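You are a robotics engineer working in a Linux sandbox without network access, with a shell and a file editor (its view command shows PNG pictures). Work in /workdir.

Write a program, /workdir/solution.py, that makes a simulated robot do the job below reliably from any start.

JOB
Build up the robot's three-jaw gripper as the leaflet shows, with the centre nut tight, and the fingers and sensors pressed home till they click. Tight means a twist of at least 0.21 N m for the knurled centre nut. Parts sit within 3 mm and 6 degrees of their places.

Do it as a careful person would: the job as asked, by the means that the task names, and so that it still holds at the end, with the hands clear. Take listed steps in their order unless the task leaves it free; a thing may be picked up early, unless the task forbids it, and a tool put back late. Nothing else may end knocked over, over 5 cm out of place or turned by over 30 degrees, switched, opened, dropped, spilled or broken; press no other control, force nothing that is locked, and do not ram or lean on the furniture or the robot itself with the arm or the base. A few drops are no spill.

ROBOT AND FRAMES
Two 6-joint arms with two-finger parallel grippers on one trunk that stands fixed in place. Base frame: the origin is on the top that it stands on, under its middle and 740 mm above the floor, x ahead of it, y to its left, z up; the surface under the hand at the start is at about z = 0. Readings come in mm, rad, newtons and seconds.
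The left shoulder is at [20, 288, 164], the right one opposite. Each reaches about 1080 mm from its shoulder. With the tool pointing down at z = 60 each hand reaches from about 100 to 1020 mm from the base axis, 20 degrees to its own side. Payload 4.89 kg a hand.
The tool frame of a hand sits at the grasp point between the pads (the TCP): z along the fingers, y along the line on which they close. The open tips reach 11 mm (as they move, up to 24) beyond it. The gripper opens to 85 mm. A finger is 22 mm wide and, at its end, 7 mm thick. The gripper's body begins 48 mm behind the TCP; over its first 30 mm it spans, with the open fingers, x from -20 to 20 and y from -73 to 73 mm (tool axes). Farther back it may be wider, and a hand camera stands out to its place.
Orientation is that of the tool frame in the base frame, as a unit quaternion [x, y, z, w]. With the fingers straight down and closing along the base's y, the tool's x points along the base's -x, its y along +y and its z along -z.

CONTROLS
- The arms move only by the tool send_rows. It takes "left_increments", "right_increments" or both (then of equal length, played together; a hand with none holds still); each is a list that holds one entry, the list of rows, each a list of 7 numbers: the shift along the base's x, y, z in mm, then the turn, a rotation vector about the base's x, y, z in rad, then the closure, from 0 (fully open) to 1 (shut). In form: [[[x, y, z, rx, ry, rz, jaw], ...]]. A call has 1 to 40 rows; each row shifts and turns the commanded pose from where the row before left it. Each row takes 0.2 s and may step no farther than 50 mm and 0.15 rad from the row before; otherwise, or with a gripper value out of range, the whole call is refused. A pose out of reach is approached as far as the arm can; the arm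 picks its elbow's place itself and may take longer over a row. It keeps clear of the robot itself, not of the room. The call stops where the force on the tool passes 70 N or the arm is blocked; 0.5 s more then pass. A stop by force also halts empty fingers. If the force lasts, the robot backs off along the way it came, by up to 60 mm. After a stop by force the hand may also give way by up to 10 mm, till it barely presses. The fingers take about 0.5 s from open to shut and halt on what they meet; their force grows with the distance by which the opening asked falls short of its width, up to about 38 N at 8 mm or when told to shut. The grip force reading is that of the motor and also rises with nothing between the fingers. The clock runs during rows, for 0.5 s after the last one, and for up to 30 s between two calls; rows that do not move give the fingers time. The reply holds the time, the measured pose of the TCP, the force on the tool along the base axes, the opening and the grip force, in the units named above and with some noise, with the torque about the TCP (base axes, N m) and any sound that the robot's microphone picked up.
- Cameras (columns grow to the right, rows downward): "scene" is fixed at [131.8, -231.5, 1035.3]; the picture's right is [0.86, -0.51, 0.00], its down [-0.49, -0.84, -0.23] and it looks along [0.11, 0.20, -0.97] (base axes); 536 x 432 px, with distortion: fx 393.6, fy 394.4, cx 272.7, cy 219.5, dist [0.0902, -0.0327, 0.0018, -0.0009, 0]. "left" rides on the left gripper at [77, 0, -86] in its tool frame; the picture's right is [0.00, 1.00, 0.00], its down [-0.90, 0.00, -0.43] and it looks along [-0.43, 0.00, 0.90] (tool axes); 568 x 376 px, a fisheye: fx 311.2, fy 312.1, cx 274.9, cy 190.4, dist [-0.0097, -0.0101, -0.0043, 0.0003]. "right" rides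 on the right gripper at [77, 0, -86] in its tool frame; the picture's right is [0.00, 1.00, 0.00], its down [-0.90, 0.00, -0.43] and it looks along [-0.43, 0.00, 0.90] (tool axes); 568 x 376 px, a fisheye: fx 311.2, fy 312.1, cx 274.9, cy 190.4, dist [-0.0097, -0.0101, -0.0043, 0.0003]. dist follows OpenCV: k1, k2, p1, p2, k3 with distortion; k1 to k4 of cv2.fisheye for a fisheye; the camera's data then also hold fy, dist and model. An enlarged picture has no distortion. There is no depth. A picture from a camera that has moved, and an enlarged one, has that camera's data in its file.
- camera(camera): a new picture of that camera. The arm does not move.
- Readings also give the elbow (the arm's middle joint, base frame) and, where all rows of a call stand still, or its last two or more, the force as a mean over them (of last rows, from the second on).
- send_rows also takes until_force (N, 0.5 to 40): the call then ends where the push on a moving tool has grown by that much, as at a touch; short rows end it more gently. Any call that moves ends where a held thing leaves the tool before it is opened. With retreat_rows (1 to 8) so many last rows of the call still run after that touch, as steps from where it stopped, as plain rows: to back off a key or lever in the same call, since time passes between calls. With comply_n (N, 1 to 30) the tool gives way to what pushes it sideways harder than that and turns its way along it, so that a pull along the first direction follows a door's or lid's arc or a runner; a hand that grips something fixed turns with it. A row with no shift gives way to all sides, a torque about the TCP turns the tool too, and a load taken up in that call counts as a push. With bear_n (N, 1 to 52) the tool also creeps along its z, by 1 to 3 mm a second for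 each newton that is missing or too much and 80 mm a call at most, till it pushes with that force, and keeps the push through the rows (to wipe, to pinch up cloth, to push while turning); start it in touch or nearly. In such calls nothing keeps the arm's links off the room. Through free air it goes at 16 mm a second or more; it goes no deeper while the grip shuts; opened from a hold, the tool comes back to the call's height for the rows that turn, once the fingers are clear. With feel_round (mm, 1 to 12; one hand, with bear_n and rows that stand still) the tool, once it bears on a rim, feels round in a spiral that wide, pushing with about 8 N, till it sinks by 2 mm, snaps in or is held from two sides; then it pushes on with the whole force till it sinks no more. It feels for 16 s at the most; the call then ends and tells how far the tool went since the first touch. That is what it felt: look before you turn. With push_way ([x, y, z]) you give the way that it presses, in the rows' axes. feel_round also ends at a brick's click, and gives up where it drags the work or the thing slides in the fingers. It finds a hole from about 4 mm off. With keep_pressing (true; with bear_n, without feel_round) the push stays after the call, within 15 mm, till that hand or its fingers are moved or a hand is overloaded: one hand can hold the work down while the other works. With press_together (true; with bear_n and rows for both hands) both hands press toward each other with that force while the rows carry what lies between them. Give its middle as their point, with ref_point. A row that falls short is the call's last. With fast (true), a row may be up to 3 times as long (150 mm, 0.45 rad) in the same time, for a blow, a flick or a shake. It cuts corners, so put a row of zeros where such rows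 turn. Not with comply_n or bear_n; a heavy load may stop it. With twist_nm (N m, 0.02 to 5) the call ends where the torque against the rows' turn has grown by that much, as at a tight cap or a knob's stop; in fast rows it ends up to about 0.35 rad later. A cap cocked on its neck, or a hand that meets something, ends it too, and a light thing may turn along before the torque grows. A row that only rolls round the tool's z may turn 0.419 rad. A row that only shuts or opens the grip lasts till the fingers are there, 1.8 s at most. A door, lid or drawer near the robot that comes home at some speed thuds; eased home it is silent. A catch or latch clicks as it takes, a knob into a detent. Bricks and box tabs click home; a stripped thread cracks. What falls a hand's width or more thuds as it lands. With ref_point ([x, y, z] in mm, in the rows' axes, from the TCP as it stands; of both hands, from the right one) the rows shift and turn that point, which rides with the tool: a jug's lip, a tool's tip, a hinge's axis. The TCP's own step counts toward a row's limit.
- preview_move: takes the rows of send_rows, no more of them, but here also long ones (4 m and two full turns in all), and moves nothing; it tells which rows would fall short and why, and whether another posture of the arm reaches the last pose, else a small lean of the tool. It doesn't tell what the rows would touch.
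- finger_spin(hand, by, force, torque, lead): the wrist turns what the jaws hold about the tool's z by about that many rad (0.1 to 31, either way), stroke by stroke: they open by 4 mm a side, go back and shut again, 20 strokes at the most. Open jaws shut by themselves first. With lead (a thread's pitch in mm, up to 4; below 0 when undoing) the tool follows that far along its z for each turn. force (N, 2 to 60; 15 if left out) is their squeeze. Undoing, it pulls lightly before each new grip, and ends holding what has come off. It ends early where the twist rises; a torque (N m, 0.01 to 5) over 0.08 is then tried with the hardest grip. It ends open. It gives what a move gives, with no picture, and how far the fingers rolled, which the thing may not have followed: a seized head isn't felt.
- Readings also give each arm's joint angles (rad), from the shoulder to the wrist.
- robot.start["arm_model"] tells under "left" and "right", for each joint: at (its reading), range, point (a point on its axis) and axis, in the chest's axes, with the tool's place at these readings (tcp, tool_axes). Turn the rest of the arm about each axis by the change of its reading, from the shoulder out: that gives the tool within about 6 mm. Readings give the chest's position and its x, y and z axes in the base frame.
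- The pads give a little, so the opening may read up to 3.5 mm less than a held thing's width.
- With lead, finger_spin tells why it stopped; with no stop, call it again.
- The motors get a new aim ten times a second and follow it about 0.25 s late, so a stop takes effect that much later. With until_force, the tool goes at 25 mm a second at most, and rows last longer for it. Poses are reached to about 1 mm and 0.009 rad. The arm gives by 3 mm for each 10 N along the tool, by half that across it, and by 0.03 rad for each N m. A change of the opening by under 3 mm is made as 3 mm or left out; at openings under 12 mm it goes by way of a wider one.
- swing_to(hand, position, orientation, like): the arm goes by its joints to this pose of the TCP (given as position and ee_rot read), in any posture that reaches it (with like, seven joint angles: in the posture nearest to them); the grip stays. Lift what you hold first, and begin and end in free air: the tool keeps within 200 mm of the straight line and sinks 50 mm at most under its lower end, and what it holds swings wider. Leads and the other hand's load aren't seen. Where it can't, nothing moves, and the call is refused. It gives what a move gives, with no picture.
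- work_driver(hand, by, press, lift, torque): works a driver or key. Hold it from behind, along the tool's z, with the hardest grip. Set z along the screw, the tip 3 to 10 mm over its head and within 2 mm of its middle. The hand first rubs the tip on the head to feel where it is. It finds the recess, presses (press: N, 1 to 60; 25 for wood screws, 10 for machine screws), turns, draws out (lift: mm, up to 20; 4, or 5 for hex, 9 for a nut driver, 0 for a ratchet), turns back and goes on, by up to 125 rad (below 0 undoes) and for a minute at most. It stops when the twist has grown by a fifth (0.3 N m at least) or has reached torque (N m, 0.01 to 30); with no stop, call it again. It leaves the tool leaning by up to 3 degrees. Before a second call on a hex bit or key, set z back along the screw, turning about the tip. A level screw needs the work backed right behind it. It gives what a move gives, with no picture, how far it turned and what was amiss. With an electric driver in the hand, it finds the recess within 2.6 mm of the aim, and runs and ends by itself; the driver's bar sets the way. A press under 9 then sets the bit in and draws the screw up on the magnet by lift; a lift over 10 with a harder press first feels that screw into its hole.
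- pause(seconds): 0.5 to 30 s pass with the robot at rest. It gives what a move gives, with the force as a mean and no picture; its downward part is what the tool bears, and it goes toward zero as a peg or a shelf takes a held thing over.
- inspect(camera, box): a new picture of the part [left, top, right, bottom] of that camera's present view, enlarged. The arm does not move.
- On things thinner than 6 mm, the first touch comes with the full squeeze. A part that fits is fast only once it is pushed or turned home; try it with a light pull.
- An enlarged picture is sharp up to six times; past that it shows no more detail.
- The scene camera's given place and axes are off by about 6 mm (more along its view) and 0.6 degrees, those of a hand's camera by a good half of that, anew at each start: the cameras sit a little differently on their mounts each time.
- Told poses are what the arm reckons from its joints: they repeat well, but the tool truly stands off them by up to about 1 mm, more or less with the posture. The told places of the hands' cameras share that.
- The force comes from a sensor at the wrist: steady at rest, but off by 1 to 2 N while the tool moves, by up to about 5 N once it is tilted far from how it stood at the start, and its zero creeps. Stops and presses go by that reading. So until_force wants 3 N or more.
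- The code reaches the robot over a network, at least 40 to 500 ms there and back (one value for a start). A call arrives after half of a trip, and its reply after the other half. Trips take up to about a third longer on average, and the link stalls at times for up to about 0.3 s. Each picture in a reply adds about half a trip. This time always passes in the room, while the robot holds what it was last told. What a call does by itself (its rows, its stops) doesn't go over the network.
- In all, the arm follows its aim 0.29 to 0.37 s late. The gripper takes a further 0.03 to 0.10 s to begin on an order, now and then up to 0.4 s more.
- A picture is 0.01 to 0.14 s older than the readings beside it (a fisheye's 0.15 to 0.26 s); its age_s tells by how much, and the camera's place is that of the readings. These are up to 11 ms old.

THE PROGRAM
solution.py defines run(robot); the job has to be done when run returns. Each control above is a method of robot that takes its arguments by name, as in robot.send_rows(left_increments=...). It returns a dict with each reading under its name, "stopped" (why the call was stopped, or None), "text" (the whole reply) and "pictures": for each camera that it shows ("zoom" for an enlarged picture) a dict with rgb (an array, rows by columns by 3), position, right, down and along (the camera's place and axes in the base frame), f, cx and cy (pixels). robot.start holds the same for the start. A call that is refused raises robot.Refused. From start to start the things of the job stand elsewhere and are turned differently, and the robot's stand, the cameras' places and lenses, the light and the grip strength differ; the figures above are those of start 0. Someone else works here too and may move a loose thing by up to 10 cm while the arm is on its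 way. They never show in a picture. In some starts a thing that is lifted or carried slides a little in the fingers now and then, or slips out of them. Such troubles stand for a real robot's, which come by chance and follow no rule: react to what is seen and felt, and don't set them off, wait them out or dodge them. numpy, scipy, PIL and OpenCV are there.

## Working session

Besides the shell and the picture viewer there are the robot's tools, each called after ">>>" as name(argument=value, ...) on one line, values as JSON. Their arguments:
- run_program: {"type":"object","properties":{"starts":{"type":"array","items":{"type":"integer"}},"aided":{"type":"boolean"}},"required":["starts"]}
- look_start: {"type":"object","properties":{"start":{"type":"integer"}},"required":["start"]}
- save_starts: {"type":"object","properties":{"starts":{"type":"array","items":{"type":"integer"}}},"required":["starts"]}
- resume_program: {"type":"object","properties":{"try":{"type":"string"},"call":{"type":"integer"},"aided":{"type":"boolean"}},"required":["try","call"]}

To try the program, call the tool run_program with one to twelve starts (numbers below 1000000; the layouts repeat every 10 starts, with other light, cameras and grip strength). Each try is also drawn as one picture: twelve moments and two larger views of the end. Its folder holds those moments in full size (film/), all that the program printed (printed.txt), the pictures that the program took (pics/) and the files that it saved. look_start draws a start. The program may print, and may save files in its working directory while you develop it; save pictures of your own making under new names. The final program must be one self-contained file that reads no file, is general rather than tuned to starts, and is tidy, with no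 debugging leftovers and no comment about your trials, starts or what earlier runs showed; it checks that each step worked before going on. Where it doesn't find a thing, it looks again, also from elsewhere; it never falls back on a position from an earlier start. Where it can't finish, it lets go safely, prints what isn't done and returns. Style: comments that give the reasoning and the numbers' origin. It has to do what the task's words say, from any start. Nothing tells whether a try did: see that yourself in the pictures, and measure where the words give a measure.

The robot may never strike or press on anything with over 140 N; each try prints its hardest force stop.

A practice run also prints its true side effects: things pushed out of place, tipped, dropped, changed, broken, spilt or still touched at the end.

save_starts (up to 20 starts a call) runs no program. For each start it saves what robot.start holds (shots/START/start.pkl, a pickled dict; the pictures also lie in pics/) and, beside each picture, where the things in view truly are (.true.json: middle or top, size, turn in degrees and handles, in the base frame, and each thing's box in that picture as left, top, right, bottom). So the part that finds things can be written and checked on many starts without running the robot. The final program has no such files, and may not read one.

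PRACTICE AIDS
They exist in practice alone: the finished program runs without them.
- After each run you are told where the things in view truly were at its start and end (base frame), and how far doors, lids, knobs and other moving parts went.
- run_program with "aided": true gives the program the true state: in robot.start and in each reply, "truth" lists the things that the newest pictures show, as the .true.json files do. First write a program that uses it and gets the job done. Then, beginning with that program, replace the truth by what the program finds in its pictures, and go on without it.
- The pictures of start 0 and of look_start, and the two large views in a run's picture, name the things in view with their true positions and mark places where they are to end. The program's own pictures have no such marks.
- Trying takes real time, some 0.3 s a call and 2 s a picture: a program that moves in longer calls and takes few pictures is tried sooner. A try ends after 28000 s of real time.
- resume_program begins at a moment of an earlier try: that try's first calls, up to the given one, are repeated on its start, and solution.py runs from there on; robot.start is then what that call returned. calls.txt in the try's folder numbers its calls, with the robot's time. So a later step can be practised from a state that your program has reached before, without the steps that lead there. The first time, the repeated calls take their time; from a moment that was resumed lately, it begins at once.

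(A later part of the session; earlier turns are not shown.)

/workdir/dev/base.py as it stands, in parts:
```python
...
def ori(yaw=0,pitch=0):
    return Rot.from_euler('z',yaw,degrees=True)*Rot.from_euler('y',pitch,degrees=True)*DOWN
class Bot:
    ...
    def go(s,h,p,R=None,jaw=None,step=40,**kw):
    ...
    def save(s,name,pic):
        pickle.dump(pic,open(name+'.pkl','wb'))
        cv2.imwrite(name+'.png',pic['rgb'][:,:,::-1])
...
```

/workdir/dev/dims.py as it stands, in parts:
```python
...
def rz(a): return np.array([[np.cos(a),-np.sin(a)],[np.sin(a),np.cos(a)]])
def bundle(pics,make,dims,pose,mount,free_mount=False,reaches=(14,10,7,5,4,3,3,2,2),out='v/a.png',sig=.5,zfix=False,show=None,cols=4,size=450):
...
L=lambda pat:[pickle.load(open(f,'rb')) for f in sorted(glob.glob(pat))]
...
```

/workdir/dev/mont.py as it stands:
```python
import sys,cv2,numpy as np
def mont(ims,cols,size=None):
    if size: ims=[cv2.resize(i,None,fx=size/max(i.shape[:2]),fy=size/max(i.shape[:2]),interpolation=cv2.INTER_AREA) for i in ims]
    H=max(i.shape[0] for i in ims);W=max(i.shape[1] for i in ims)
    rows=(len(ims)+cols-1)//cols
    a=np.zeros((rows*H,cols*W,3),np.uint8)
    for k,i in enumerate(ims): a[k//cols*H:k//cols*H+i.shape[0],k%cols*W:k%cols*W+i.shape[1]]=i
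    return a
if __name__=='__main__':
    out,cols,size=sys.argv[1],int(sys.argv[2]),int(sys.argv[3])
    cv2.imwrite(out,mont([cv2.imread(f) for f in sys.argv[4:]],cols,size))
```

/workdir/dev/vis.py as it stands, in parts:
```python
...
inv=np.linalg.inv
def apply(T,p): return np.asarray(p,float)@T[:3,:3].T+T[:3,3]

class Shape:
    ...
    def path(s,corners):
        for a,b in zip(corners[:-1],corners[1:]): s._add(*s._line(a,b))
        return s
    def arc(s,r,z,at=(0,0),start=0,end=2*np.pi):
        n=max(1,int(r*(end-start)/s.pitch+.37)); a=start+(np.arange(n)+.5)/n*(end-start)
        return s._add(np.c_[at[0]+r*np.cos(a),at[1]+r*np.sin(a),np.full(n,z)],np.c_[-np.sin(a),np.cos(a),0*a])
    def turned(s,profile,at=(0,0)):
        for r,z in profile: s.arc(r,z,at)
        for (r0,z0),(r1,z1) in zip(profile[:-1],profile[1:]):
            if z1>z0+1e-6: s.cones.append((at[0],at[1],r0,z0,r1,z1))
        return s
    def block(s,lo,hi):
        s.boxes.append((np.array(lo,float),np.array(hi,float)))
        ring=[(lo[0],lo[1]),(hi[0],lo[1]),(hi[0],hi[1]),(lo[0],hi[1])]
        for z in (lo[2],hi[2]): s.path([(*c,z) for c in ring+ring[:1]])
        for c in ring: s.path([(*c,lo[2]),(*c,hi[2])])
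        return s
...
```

View /workdir/v/left.png

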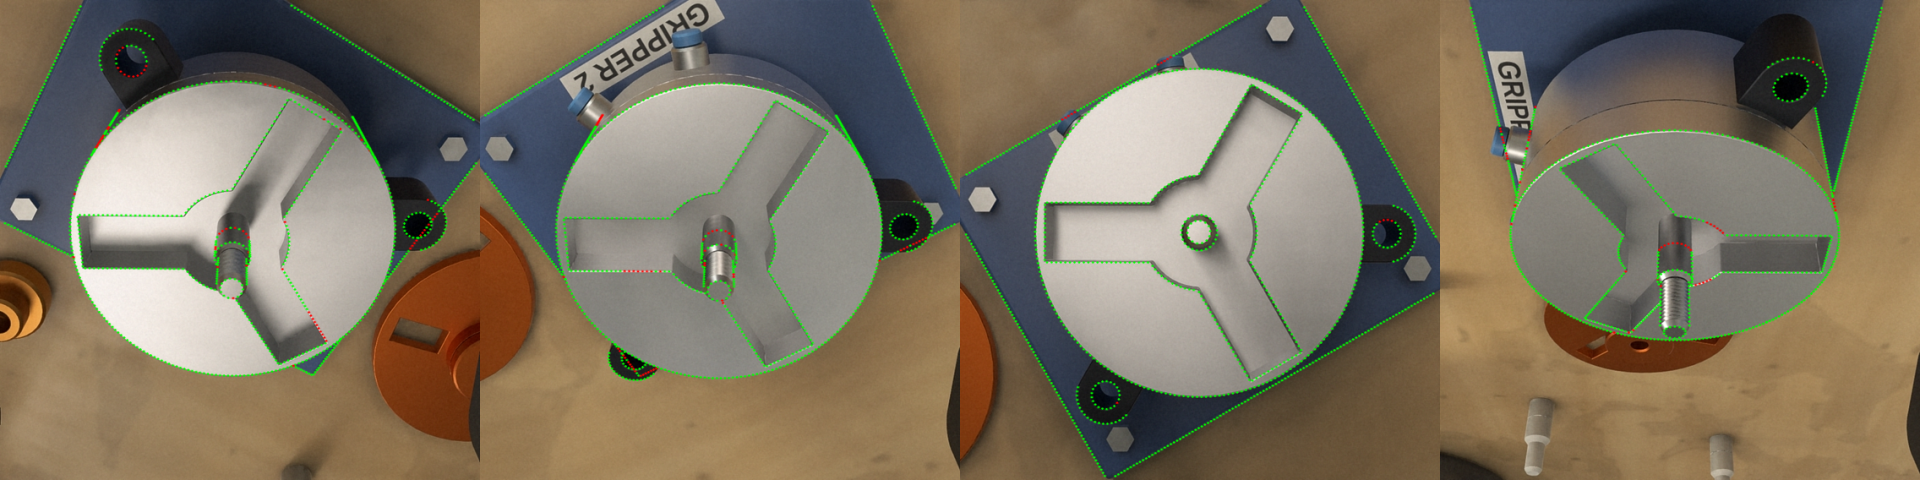

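```bash
cd /workdir; cat > dev/dims2.py <<'EOF'
from dims import *
ML=[0.8738,3.0007,-0.5582,0.0054,0.0037,-0.004]; MR=[-2.42,.79,-1.418,-.004,.0019,.0017]
def ring(d): return Shape(.8).turned([(d['R'],1),(d['R'],d['z1']-d['c']),(d['R']-d['c'],d['z1']),(d['r'],d['z1']),(d['r'],d['H']-d['c']),(d['r']-d['c'],d['H'])]).arc(d['b'],d['H'])
def jaw(d): return Shape(.8).block((-d['a'],-d['b'],0),(d['a'],d['b'],d['z1'])).block((-d['c']+d['o'],-d['e'],d['z1']),(d['c']+d['o'],d['e'],d['z2'])).turned([(d['r'],d['z2']),(d['r'],d['z3']),(d['r2'],d['H'])],(d['po'],0))
def nut(d): return Shape(.8).turned([(d['r0'],0),(d['r0'],d['z0']),(d['R'],d['z0']),(d['R'],d['z1']),(d['r'],d['H'])]).arc(d['b'],d['H'])
def finger(d): return Shape(.8).turned([(d['R'],0),(d['R'],d['z1']),(d['r'],d['z2']),(d['r'],d['z3']),(d['r2'],d['H'])]).arc(d['R']+.05,d['zg'])
def cover(d):
    s=Shape(1.2).turned([(d['R'],0),(d['R'],d['z1']),(d['r'],d['z1']),(d['r'],d['H']-d['c']),(d['r']-d['c'],d['H'])]).arc(d['b'],d['H'])
    for k in range(3): s.path([(*(rz(k*2*np.pi/3)@c),d['z1']) for c in [(d['x0'],-d['w']),(d['x1'],-d['w']),(d['x1'],d['w']),(d['x0'],d['w']),(d['x0'],-d['w'])]])
    return s
def sensor(d):
    s=Shape(.9).block((-d['a'],-d['b'],0),(d['a'],d['b'],d['z0']))
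    for g in (-1,1): s.turned([(d['R'],d['z0']),(d['R'],d['z1']),(d['r1'],d['z2']),(d['r'],d['z2']),(d['r'],d['H']-.6),(d['r2'],d['H'])],(g*d['s'],0))
    return s
rad=np.radians; ims=[]
for n,f,D,pose,M in [
 ('ring',ring,dict(R=16,z1=11,c=1,r=10,H=23,b=5.6),[165,2,0,0],MR),
 ('jaw',jaw,dict(a=13,b=8,z1=11,c=9.6,e=4.6,z2=21,r=3,z3=29.5,r2=1.8,H=31,o=0,po=0),[331,210,0,rad(-78)],MR),
 ('nut',nut,dict(r0=9,z0=5,R=13.8,z1=17,r=13,H=18,b=4.3),[148,178,0,0],MR),
 ('finger',finger,dict(R=7.5,z1=23,r=5,z2=26,z3=42,r2=3.5,H=44,zg=11),[139,-154,0,0],ML),
 ('cover',cover,dict(R=47.5,z1=5,r=17,H=18,c=1,b=5,x0=19.5,x1=42,w=5.6),[243,-184,0,rad(-107+90)],ML),
 ('sensor',sensor,dict(a=42,b=18,z0=24,R=7,z1=50,r1=5,z2=52,r=3.6,r2=3,H=59,s=22),[91.7,283,0,rad(-94)],MR)]:
    print('==',n)
    ims+=bundle(L(f'runs/005_start0/{n}?.pkl'),f,D,pose,M,reaches=(20,14,14,10,7,5,4,3,3,2,2),out=None,show=[1,-1],zfix=True)[3]
cv2.imwrite('v/a.png',mont(ims,4,440))
EOF
time python3 dev/dims2.py
```

```text
== ring
{'R': 15.93, 'z1': 11.47, 'c': 1.18, 'r': 9.96, 'H': 22.44, 'b': 5.36}
pose [164.798   1.743   0.     -0.   ] mount [-2.420e+00  7.900e-01 -1.418e+00 -4.000e-03  1.900e-03  1.700e-03]
[[-0.15, 0.17, -0.04], [-0.32, 0.0, -0.05], [0.16, 0.04, -0.11], [0.23, -0.15, -0.02], [0.08, -0.06, -0.06]] med 0.18156466633081436
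== jaw
{'a': 12.88, 'b': 7.86, 'z1': 11.03, 'c': 9.65, 'e': 4.75, 'z2': 20.81, 'r': 3.04, 'z3': 29.04, 'r2': 1.82, 'H': 30.87, 'o': -0.03, 'po': 0.01}
pose [330.519 210.019   0.     -1.37 ] mount [-2.420e+00  7.900e-01 -1.418e+00 -4.000e-03  1.900e-03  1.700e-03]
[[-0.29, -0.04, -0.18], [-0.06, -0.08, 0.28], [0.24, 0.03, 0.02], [0.25, -0.0, -0.08], [-0.14, 0.09, -0.21]] med 0.4294278025627136
== nut
{'r0': 9.05, 'z0': 4.63, 'R': 12.97, 'z1': 18.08, 'r': 12.97, 'H': 18.08, 'b': 4.3}
pose [148.308 178.082   0.     -0.   ] mount [-2.420e+00  7.900e-01 -1.418e+00 -4.000e-03  1.900e-03  1.700e-03]
[[-0.26, -0.01, -0.2], [0.1, -0.22, 0.17], [-0.05, 0.05, -0.07], [0.17, 0.24, -0.03], [0.04, -0.06, 0.03]] med 0.1223970279097557
== finger
{'R': 7.49, 'z1': 23.38, 'r': 5.0, 'z2': 26.44, 'z3': 41.08, 'r2': 3.5, 'H': 43.35, 'zg': 10.88}
pose [ 139.767 -154.91     0.      -0.   ] mount [ 0.8738  3.0007 -0.5582  0.0054  0.0037 -0.004 ]
[[-0.13, -0.4, -0.17], [-0.12, -0.02, -0.06], [-0.13, -0.02, -0.04], [-0.12, -0.02, -0.04], [0.5, 0.46, -0.29]] med 0.10160797834396362
== cover
{'R': 48.7, 'z1': 0.07, 'r': 17.26, 'H': 12.62, 'c': 0.84, 'b': 5.32, 'x0': 19.5, 'x1': 42.0, 'w': 5.6}
pose [ 243.324 -186.134    0.      -0.297] mount [ 0.8738  3.0007 -0.5582  0.0054  0.0037 -0.004 ]
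[[-1.85, -2.33, -1.15], [-1.27, 0.52, -0.89], [2.31, 0.46, -0.56], [-0.03, -1.23, -0.41], [0.84, 2.58, -1.89]] med 0.17371001839637756
== sensor
{'a': 41.76, 'b': 19.78, 'z0': 23.76, 'R': 7.02, 'z1': 49.9, 'r1': 5.45, 'z2': 51.95, 'r': 3.85, 'r2': 3.34, 'H': 58.89, 's': 21.93}
pose [ 91.759 282.686  -0.     -1.635] mount [-2.420e+00  7.900e-01 -1.418e+00 -4.000e-03  1.900e-03  1.700e-03]
[[-0.01, -0.01, 0.02], [-0.15, -0.17, 0.17], [-0.05, 0.33, 0.01], [0.21, -0.16, 0.01]] med 0.2738177478313446
real	0m11.172s
user	0m10.487s
sys	0m0.154s
```

View /workdir/v/a.png

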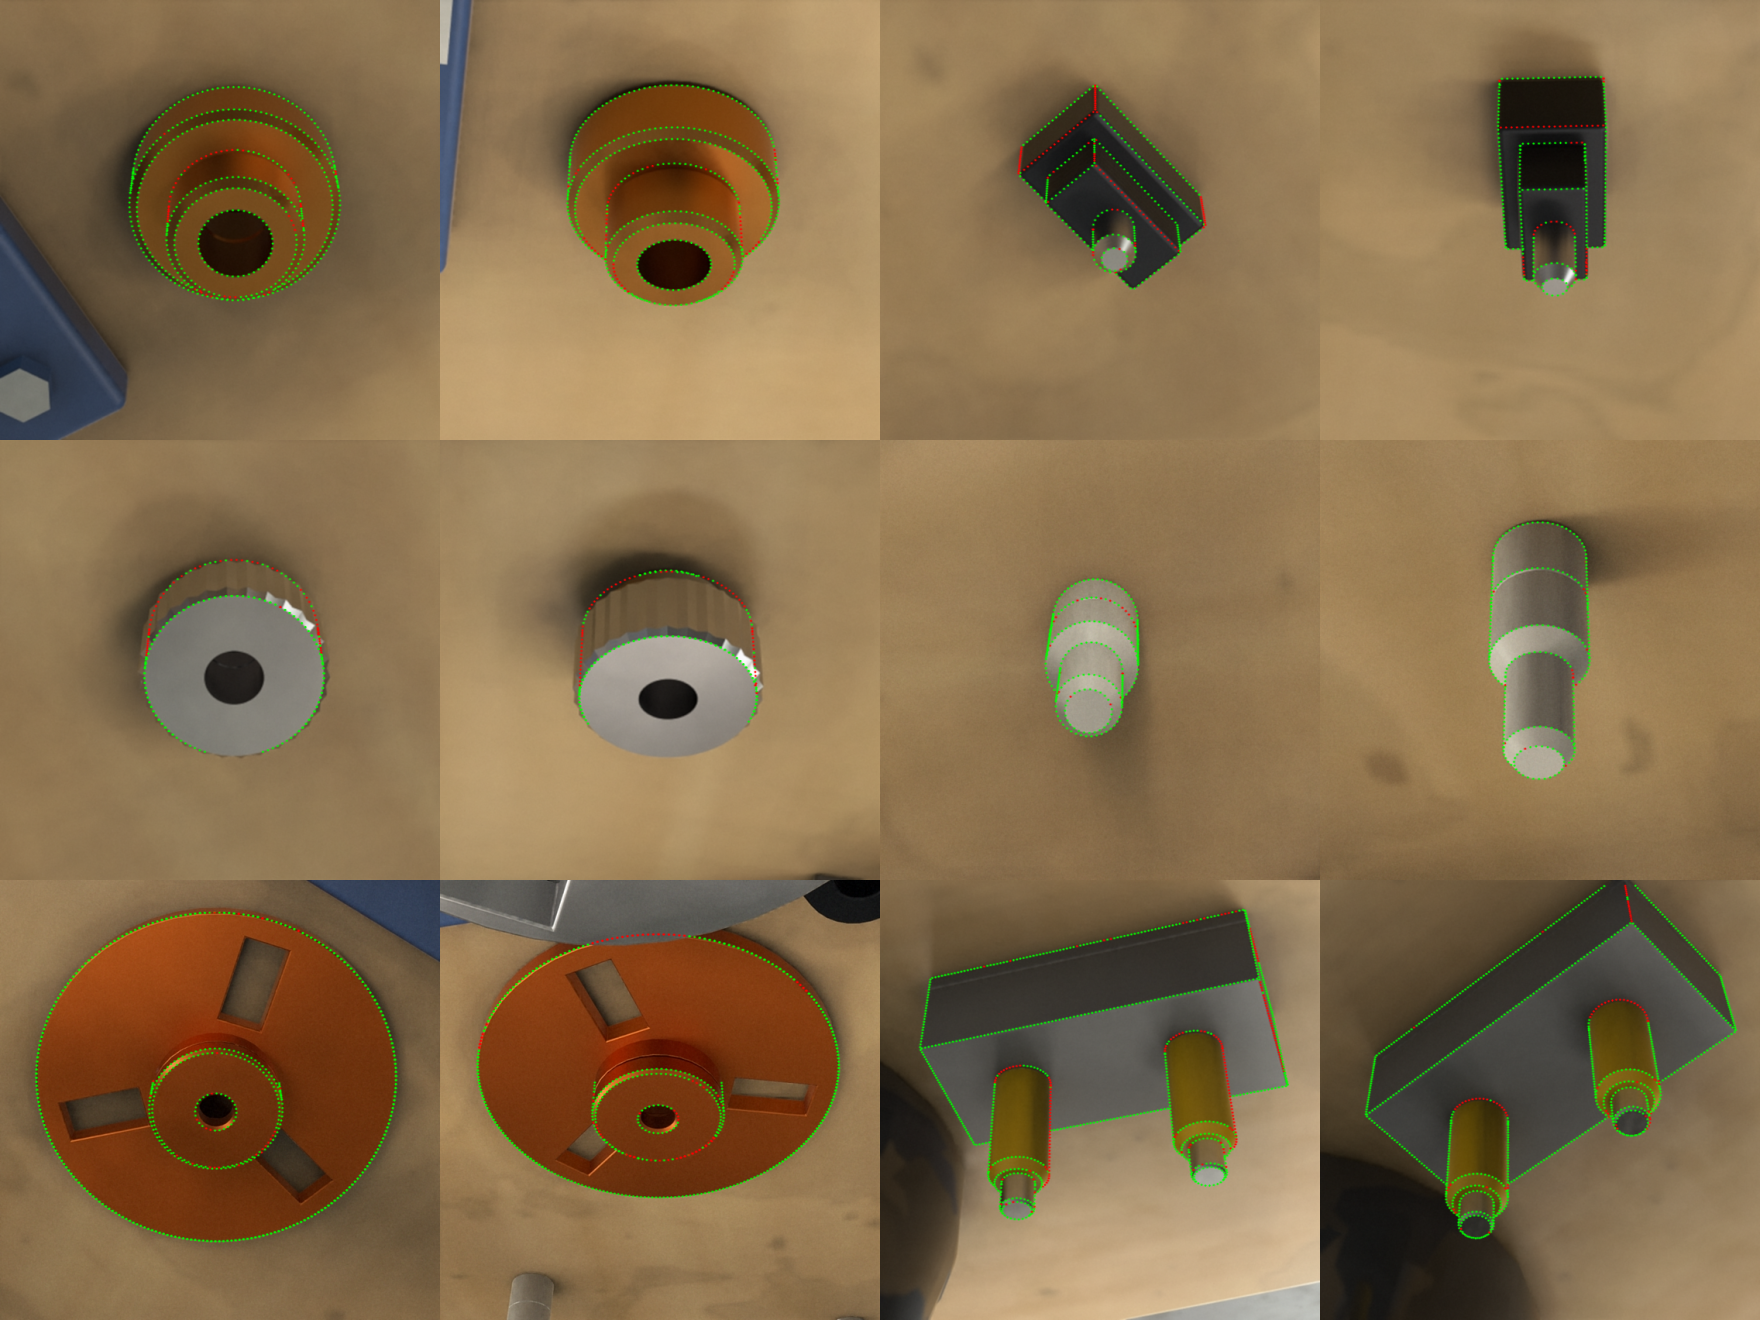

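```bash
cd /workdir; cat > dev/dims3.py <<'EOF'
from dims import *
ML=[0.8738,3.0007,-0.5582,0.0054,0.0037,-0.004]
def cover(d):
    s=Shape(1.2).turned([(d['r'],d['z1']),(d['r'],d['H']-1),(d['r2'],d['H'])]).arc(d['b'],d['H']).arc(d['R'],d['z1'])
    for k in range(3): s.path([(*(rz(k*2*np.pi/3)@c),d['z1']) for c in [(d['x0'],-d['w']),(d['x1'],-d['w']),(d['x1'],d['w']),(d['x0'],d['w']),(d['x0'],-d['w'])]])
    return s
bundle(L(f'runs/005_start0/cover?.pkl'),cover,dict(R=47.5,z1=5,r=17,r2=16.2,H=18,b=5,x0=19.5,x1=41,w=5.6),[243,-184,0,np.radians(-107+90)],ML,reaches=(6,5,5,4,4,3,3,2,2),out='v/a.png',show=[1,-1],zfix=True,cols=2,size=500)
EOF
python3 dev/dims3.py
cat dev/base.py > solution.py; cat >> solution.py <<'EOF'
def prev(b,h,poses,jaw=.62):
    p0,R0=b.pose(h); rows=[]
    for p,R in poses:
        rows.append([*map(float,np.array(p)-p0),*map(float,(R*R0.inv()).as_rotvec()),jaw]); p0,R0=np.array(p,float),R
    return b.r.preview_move(**{h+'_increments':[rows]})['text']
def run(robot):
    b=Bot(robot)
    b.go('right',[300,-50,200],ori(70))
    for xy in ([60,0],[90,0],[120,0],[100,-110],[119,59],[80,-80]):
        for y in (180,90,0): print('MAST',xy,y,prev(b,'right',[([*xy,160],ori(y)),([*xy,35],ori(y))])[:130])
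    b.go('left',[400,250,550],ori(-20))
    for k,(hd,s,z) in enumerate([(-50,250,680),(-68,250,700)]):
        a=np.radians(hd); P=[60+s*np.cos(a)+127*np.sin(a),420+s*np.sin(a)-127*np.cos(a),z]
        r=b.go('left',P,ori(hd)); print('PARK',np.round(P),r['left_position'],r['left_joint angles'],r['left_elbow'])
        b.save('park%d'%k,robot.camera(camera='scene')['pictures']['scene'])
        b.save('parkl%d'%k,robot.camera(camera='left')['pictures']['left'])
        for xy in ([93,305],[90,261],[189,329],[154,318],[111,265],[70,300],[130,320]):
            a=np.degrees(np.arctan2(420-xy[1],60-xy[0])); out=[]
            for dy in (0,30):
                for lean in (0,-8,-16,-24):
                    R=ori(a+dy,lean); g=np.array([*xy,45.])-R.apply([0,0,15])
                    t=prev(b,'right',[(g-R.apply([0,0,90])+[0,0,30],R),(g+[0,0,30],R),(g,R)])
                    if t.startswith('every'): out.append((dy,lean)); break
                else: out.append((dy,t[28:110]))
            print(xy,out)
EOF
```

```text
{'R': 47.43, 'z1': 6.19, 'r': 16.81, 'r2': 16.01, 'H': 18.43, 'b': 5.18, 'x0': 19.69, 'x1': 41.73, 'w': 5.78}
pose [ 243.195 -184.696    0.      -0.302] mount [ 0.8738  3.0007 -0.5582  0.0054  0.0037 -0.004 ]
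[[0.16, -0.14, -0.18], [-0.24, -0.1, -0.0], [0.22, 0.19, 0.01], [-0.17, -0.09, -0.1], [0.02, 0.14, 0.1]] med 0.23920464515686035
```

>>> run_program(starts=[2])

```text
start 2: the program ran to its end; ended at 25 s after 84 calls; force stops 0; side effects: none; picture: runs/006_start2/film.png
truly, at the start (base frame, mm): bronze wedge ring middle [236.0, 91.0, 11.0], turned -95.0 degrees; base jaw middle [252.0, 176.0, 16.0], turned -113.0 degrees; base jaw middle [205.0, 193.0, 16.0], turned -62.0 degrees; base jaw middle [159.0, 150.0, 16.0], turned -74.0 degrees; slotted cover middle [194.0, -136.0, 9.0], turned -74.0 degrees; knurled centre nut middle [103.0, 120.0, 9.0], turned -109.0 degrees; gripper finger middle [299.0, -257.0, 22.0], turned -105.0 degrees; gripper finger middle [318.0, -213.0, 22.0], turned -84.0 degrees; gripper finger middle [218.0, -362.0, 22.0], turned -78.0 degrees; jaw sensor middle [189.0, 329.0, 33.0], turned -94.0 degrees; jaw sensor middle [186.0, 285.0, 33.0], turned -94.0 degrees; leaflet middle [583.0, 65.0, 133.0], turned -70.0 degrees; lid middle [615.0, -500.0, 160.0], turned -90.0 degrees; travel mug middle [615.0, -500.0, 77.0], turned -90.0 degrees
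truly, at the end (base frame, mm): bronze wedge ring middle [236.0, 91.0, 11.0], turned -95.0 degrees; base jaw middle [252.0, 176.0, 16.0], turned -113.0 degrees; base jaw middle [205.0, 193.0, 16.0], turned -62.0 degrees; base jaw middle [159.0, 150.0, 16.0], turned -74.0 degrees; slotted cover middle [194.0, -136.0, 9.0], turned -74.0 degrees; knurled centre nut middle [103.0, 120.0, 9.0], turned -109.0 degrees; gripper finger middle [299.0, -257.0, 22.0], turned -105.0 degrees; gripper finger middle [318.0, -213.0, 22.0], turned -84.0 degrees; gripper finger middle [218.0, -362.0, 22.0], turned -78.0 degrees; jaw sensor middle [189.0, 329.0, 33.0], turned -94.0 degrees; jaw sensor middle [186.0, 285.0, 33.0], turned -94.0 degrees; leaflet middle [583.0, 65.0, 133.0], turned -70.0 degrees; sensor block middle [187.0, 307.0, 12.0], turned -94.0 degrees
MAST [60, 0] 180 right hand would fall short: row 2 (row 2: the arm would meet the robot's body; short by 34.0 mm and 0.0 rad; no clear posture rea
MAST [60, 0] 90 right hand would fall short: row 1, 2 (row 1: the arm would meet the robot's body; short by 9.0 mm and 0.017 rad; no clear posture
MAST [60, 0] 0 right hand would fall short: row 1, 2 (row 1: the arm would meet the robot's body; short by 17.0 mm and 0.087 rad; no clear postur
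MAST [90, 0] 180 every row is in reach
MAST [90, 0] 90 right hand would fall short: row 2 (row 2: the arm would meet the robot's body; short by 38.0 mm and 0.0 rad; no clear posture rea
MAST [90, 0] 0 right hand would fall short: row 2 (row 2: the arm would meet the robot's body; short by 65.0 mm and 0.0 rad; no clear posture rea
MAST [120, 0] 180 every row is in reach
MAST [120, 0] 90 every row is in reach
MAST [120, 0] 0 every row is in reach
MAST [100, -110] 180 every row is in reach
MAST [100, -110] 90 every row is in reach
MAST [100, -110] 0 every row is in reach
MAST [119, 59] 180 every row is in reach
MAST [119, 59] 90 every row is in reach
MAST [119, 59] 0 every row is in reach
MAST [80, -80] 180 every row is in reach
MAST [80, -80] 90 every row is in reach
MAST [80, -80] 0 every row is in reach
PARK [123. 147. 680.] [123.5, 147.6, 680.1] [0.848, -0.126, 0.0, 0.661, 0.532, 1.576, -0.019] [20.0, 455.0, 585.8]
[93, 305] [(0, -24), (30, " row 3 (row 3: the arm would meet the robot's body; short by 26.0 mm and 0.0 rad; ")]
[90, 261] [(0, 0), (30, 0)]
[189, 329] [(0, 0), (30, 0)]
[154, 318] [(0, 0), (30, 0)]
[111, 265] [(0, 0), (30, 0)]
[70, 300] [(0, ' row 2, 3 (row 2: the arm would meet the other arm; short by 75.0 mm and 0.0 rad; '), (30, " row 3 (row 3: the arm would meet the robot's body; short by 25.0 mm and 0.0 rad; ")]
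[130, 320] [(0, -16), (30, -16)]
PARK [ 36. 141. 700.] [36.2, 140.5, 699.5] [1.157, -0.058, 0.0, 0.506, 0.45, 1.569, -0.033] [44.1, 438.9, 587.8]
[93, 305] [(0, -16), (30, " row 3 (row 3: the arm would meet the robot's body; short by 26.0 mm and 0.0 rad; ")]
[90, 261] [(0, 0), (30, 0)]
[189, 329] [(0, 0), (30, 0)]
[154, 318] [(0, 0), (30, 0)]
[111, 265] [(0, 0), (30, 0)]
[70, 300] [(0, -16), (30, " row 3 (row 3: the arm would meet the robot's body; short by 25.0 mm and 0.0 rad; ")]
[130, 320] [(0, -16), (30, -16)]
```

```bash
cd /workdir; cd runs/006_start2; grep MAST printed.txt;  python3 ../../dev/mont.py ../../v/b.png 4 450 park*.png
```

```text
MAST [60, 0] 180 right hand would fall short: row 2 (row 2: the arm would meet the robot's body; short by 34.0 mm and 0.0 rad; no clear posture rea
MAST [60, 0] 90 right hand would fall short: row 1, 2 (row 1: the arm would meet the robot's body; short by 9.0 mm and 0.017 rad; no clear posture
MAST [60, 0] 0 right hand would fall short: row 1, 2 (row 1: the arm would meet the robot's body; short by 17.0 mm and 0.087 rad; no clear postur
MAST [90, 0] 180 every row is in reach
MAST [90, 0] 90 right hand would fall short: row 2 (row 2: the arm would meet the robot's body; short by 38.0 mm and 0.0 rad; no clear posture rea
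MAST [90, 0] 0 right hand would fall short: row 2 (row 2: the arm would meet the robot's body; short by 65.0 mm and 0.0 rad; no clear posture rea
MAST [120, 0] 180 every row is in reach
MAST [120, 0] 90 every row is in reach
MAST [120, 0] 0 every row is in reach
MAST [100, -110] 180 every row is in reach
MAST [100, -110] 90 every row is in reach
MAST [100, -110] 0 every row is in reach
MAST [119, 59] 180 every row is in reach
MAST [119, 59] 90 every row is in reach
MAST [119, 59] 0 every row is in reach
MAST [80, -80] 180 every row is in reach
MAST [80, -80] 90 every row is in reach
MAST [80, -80] 0 every row is in reach
```

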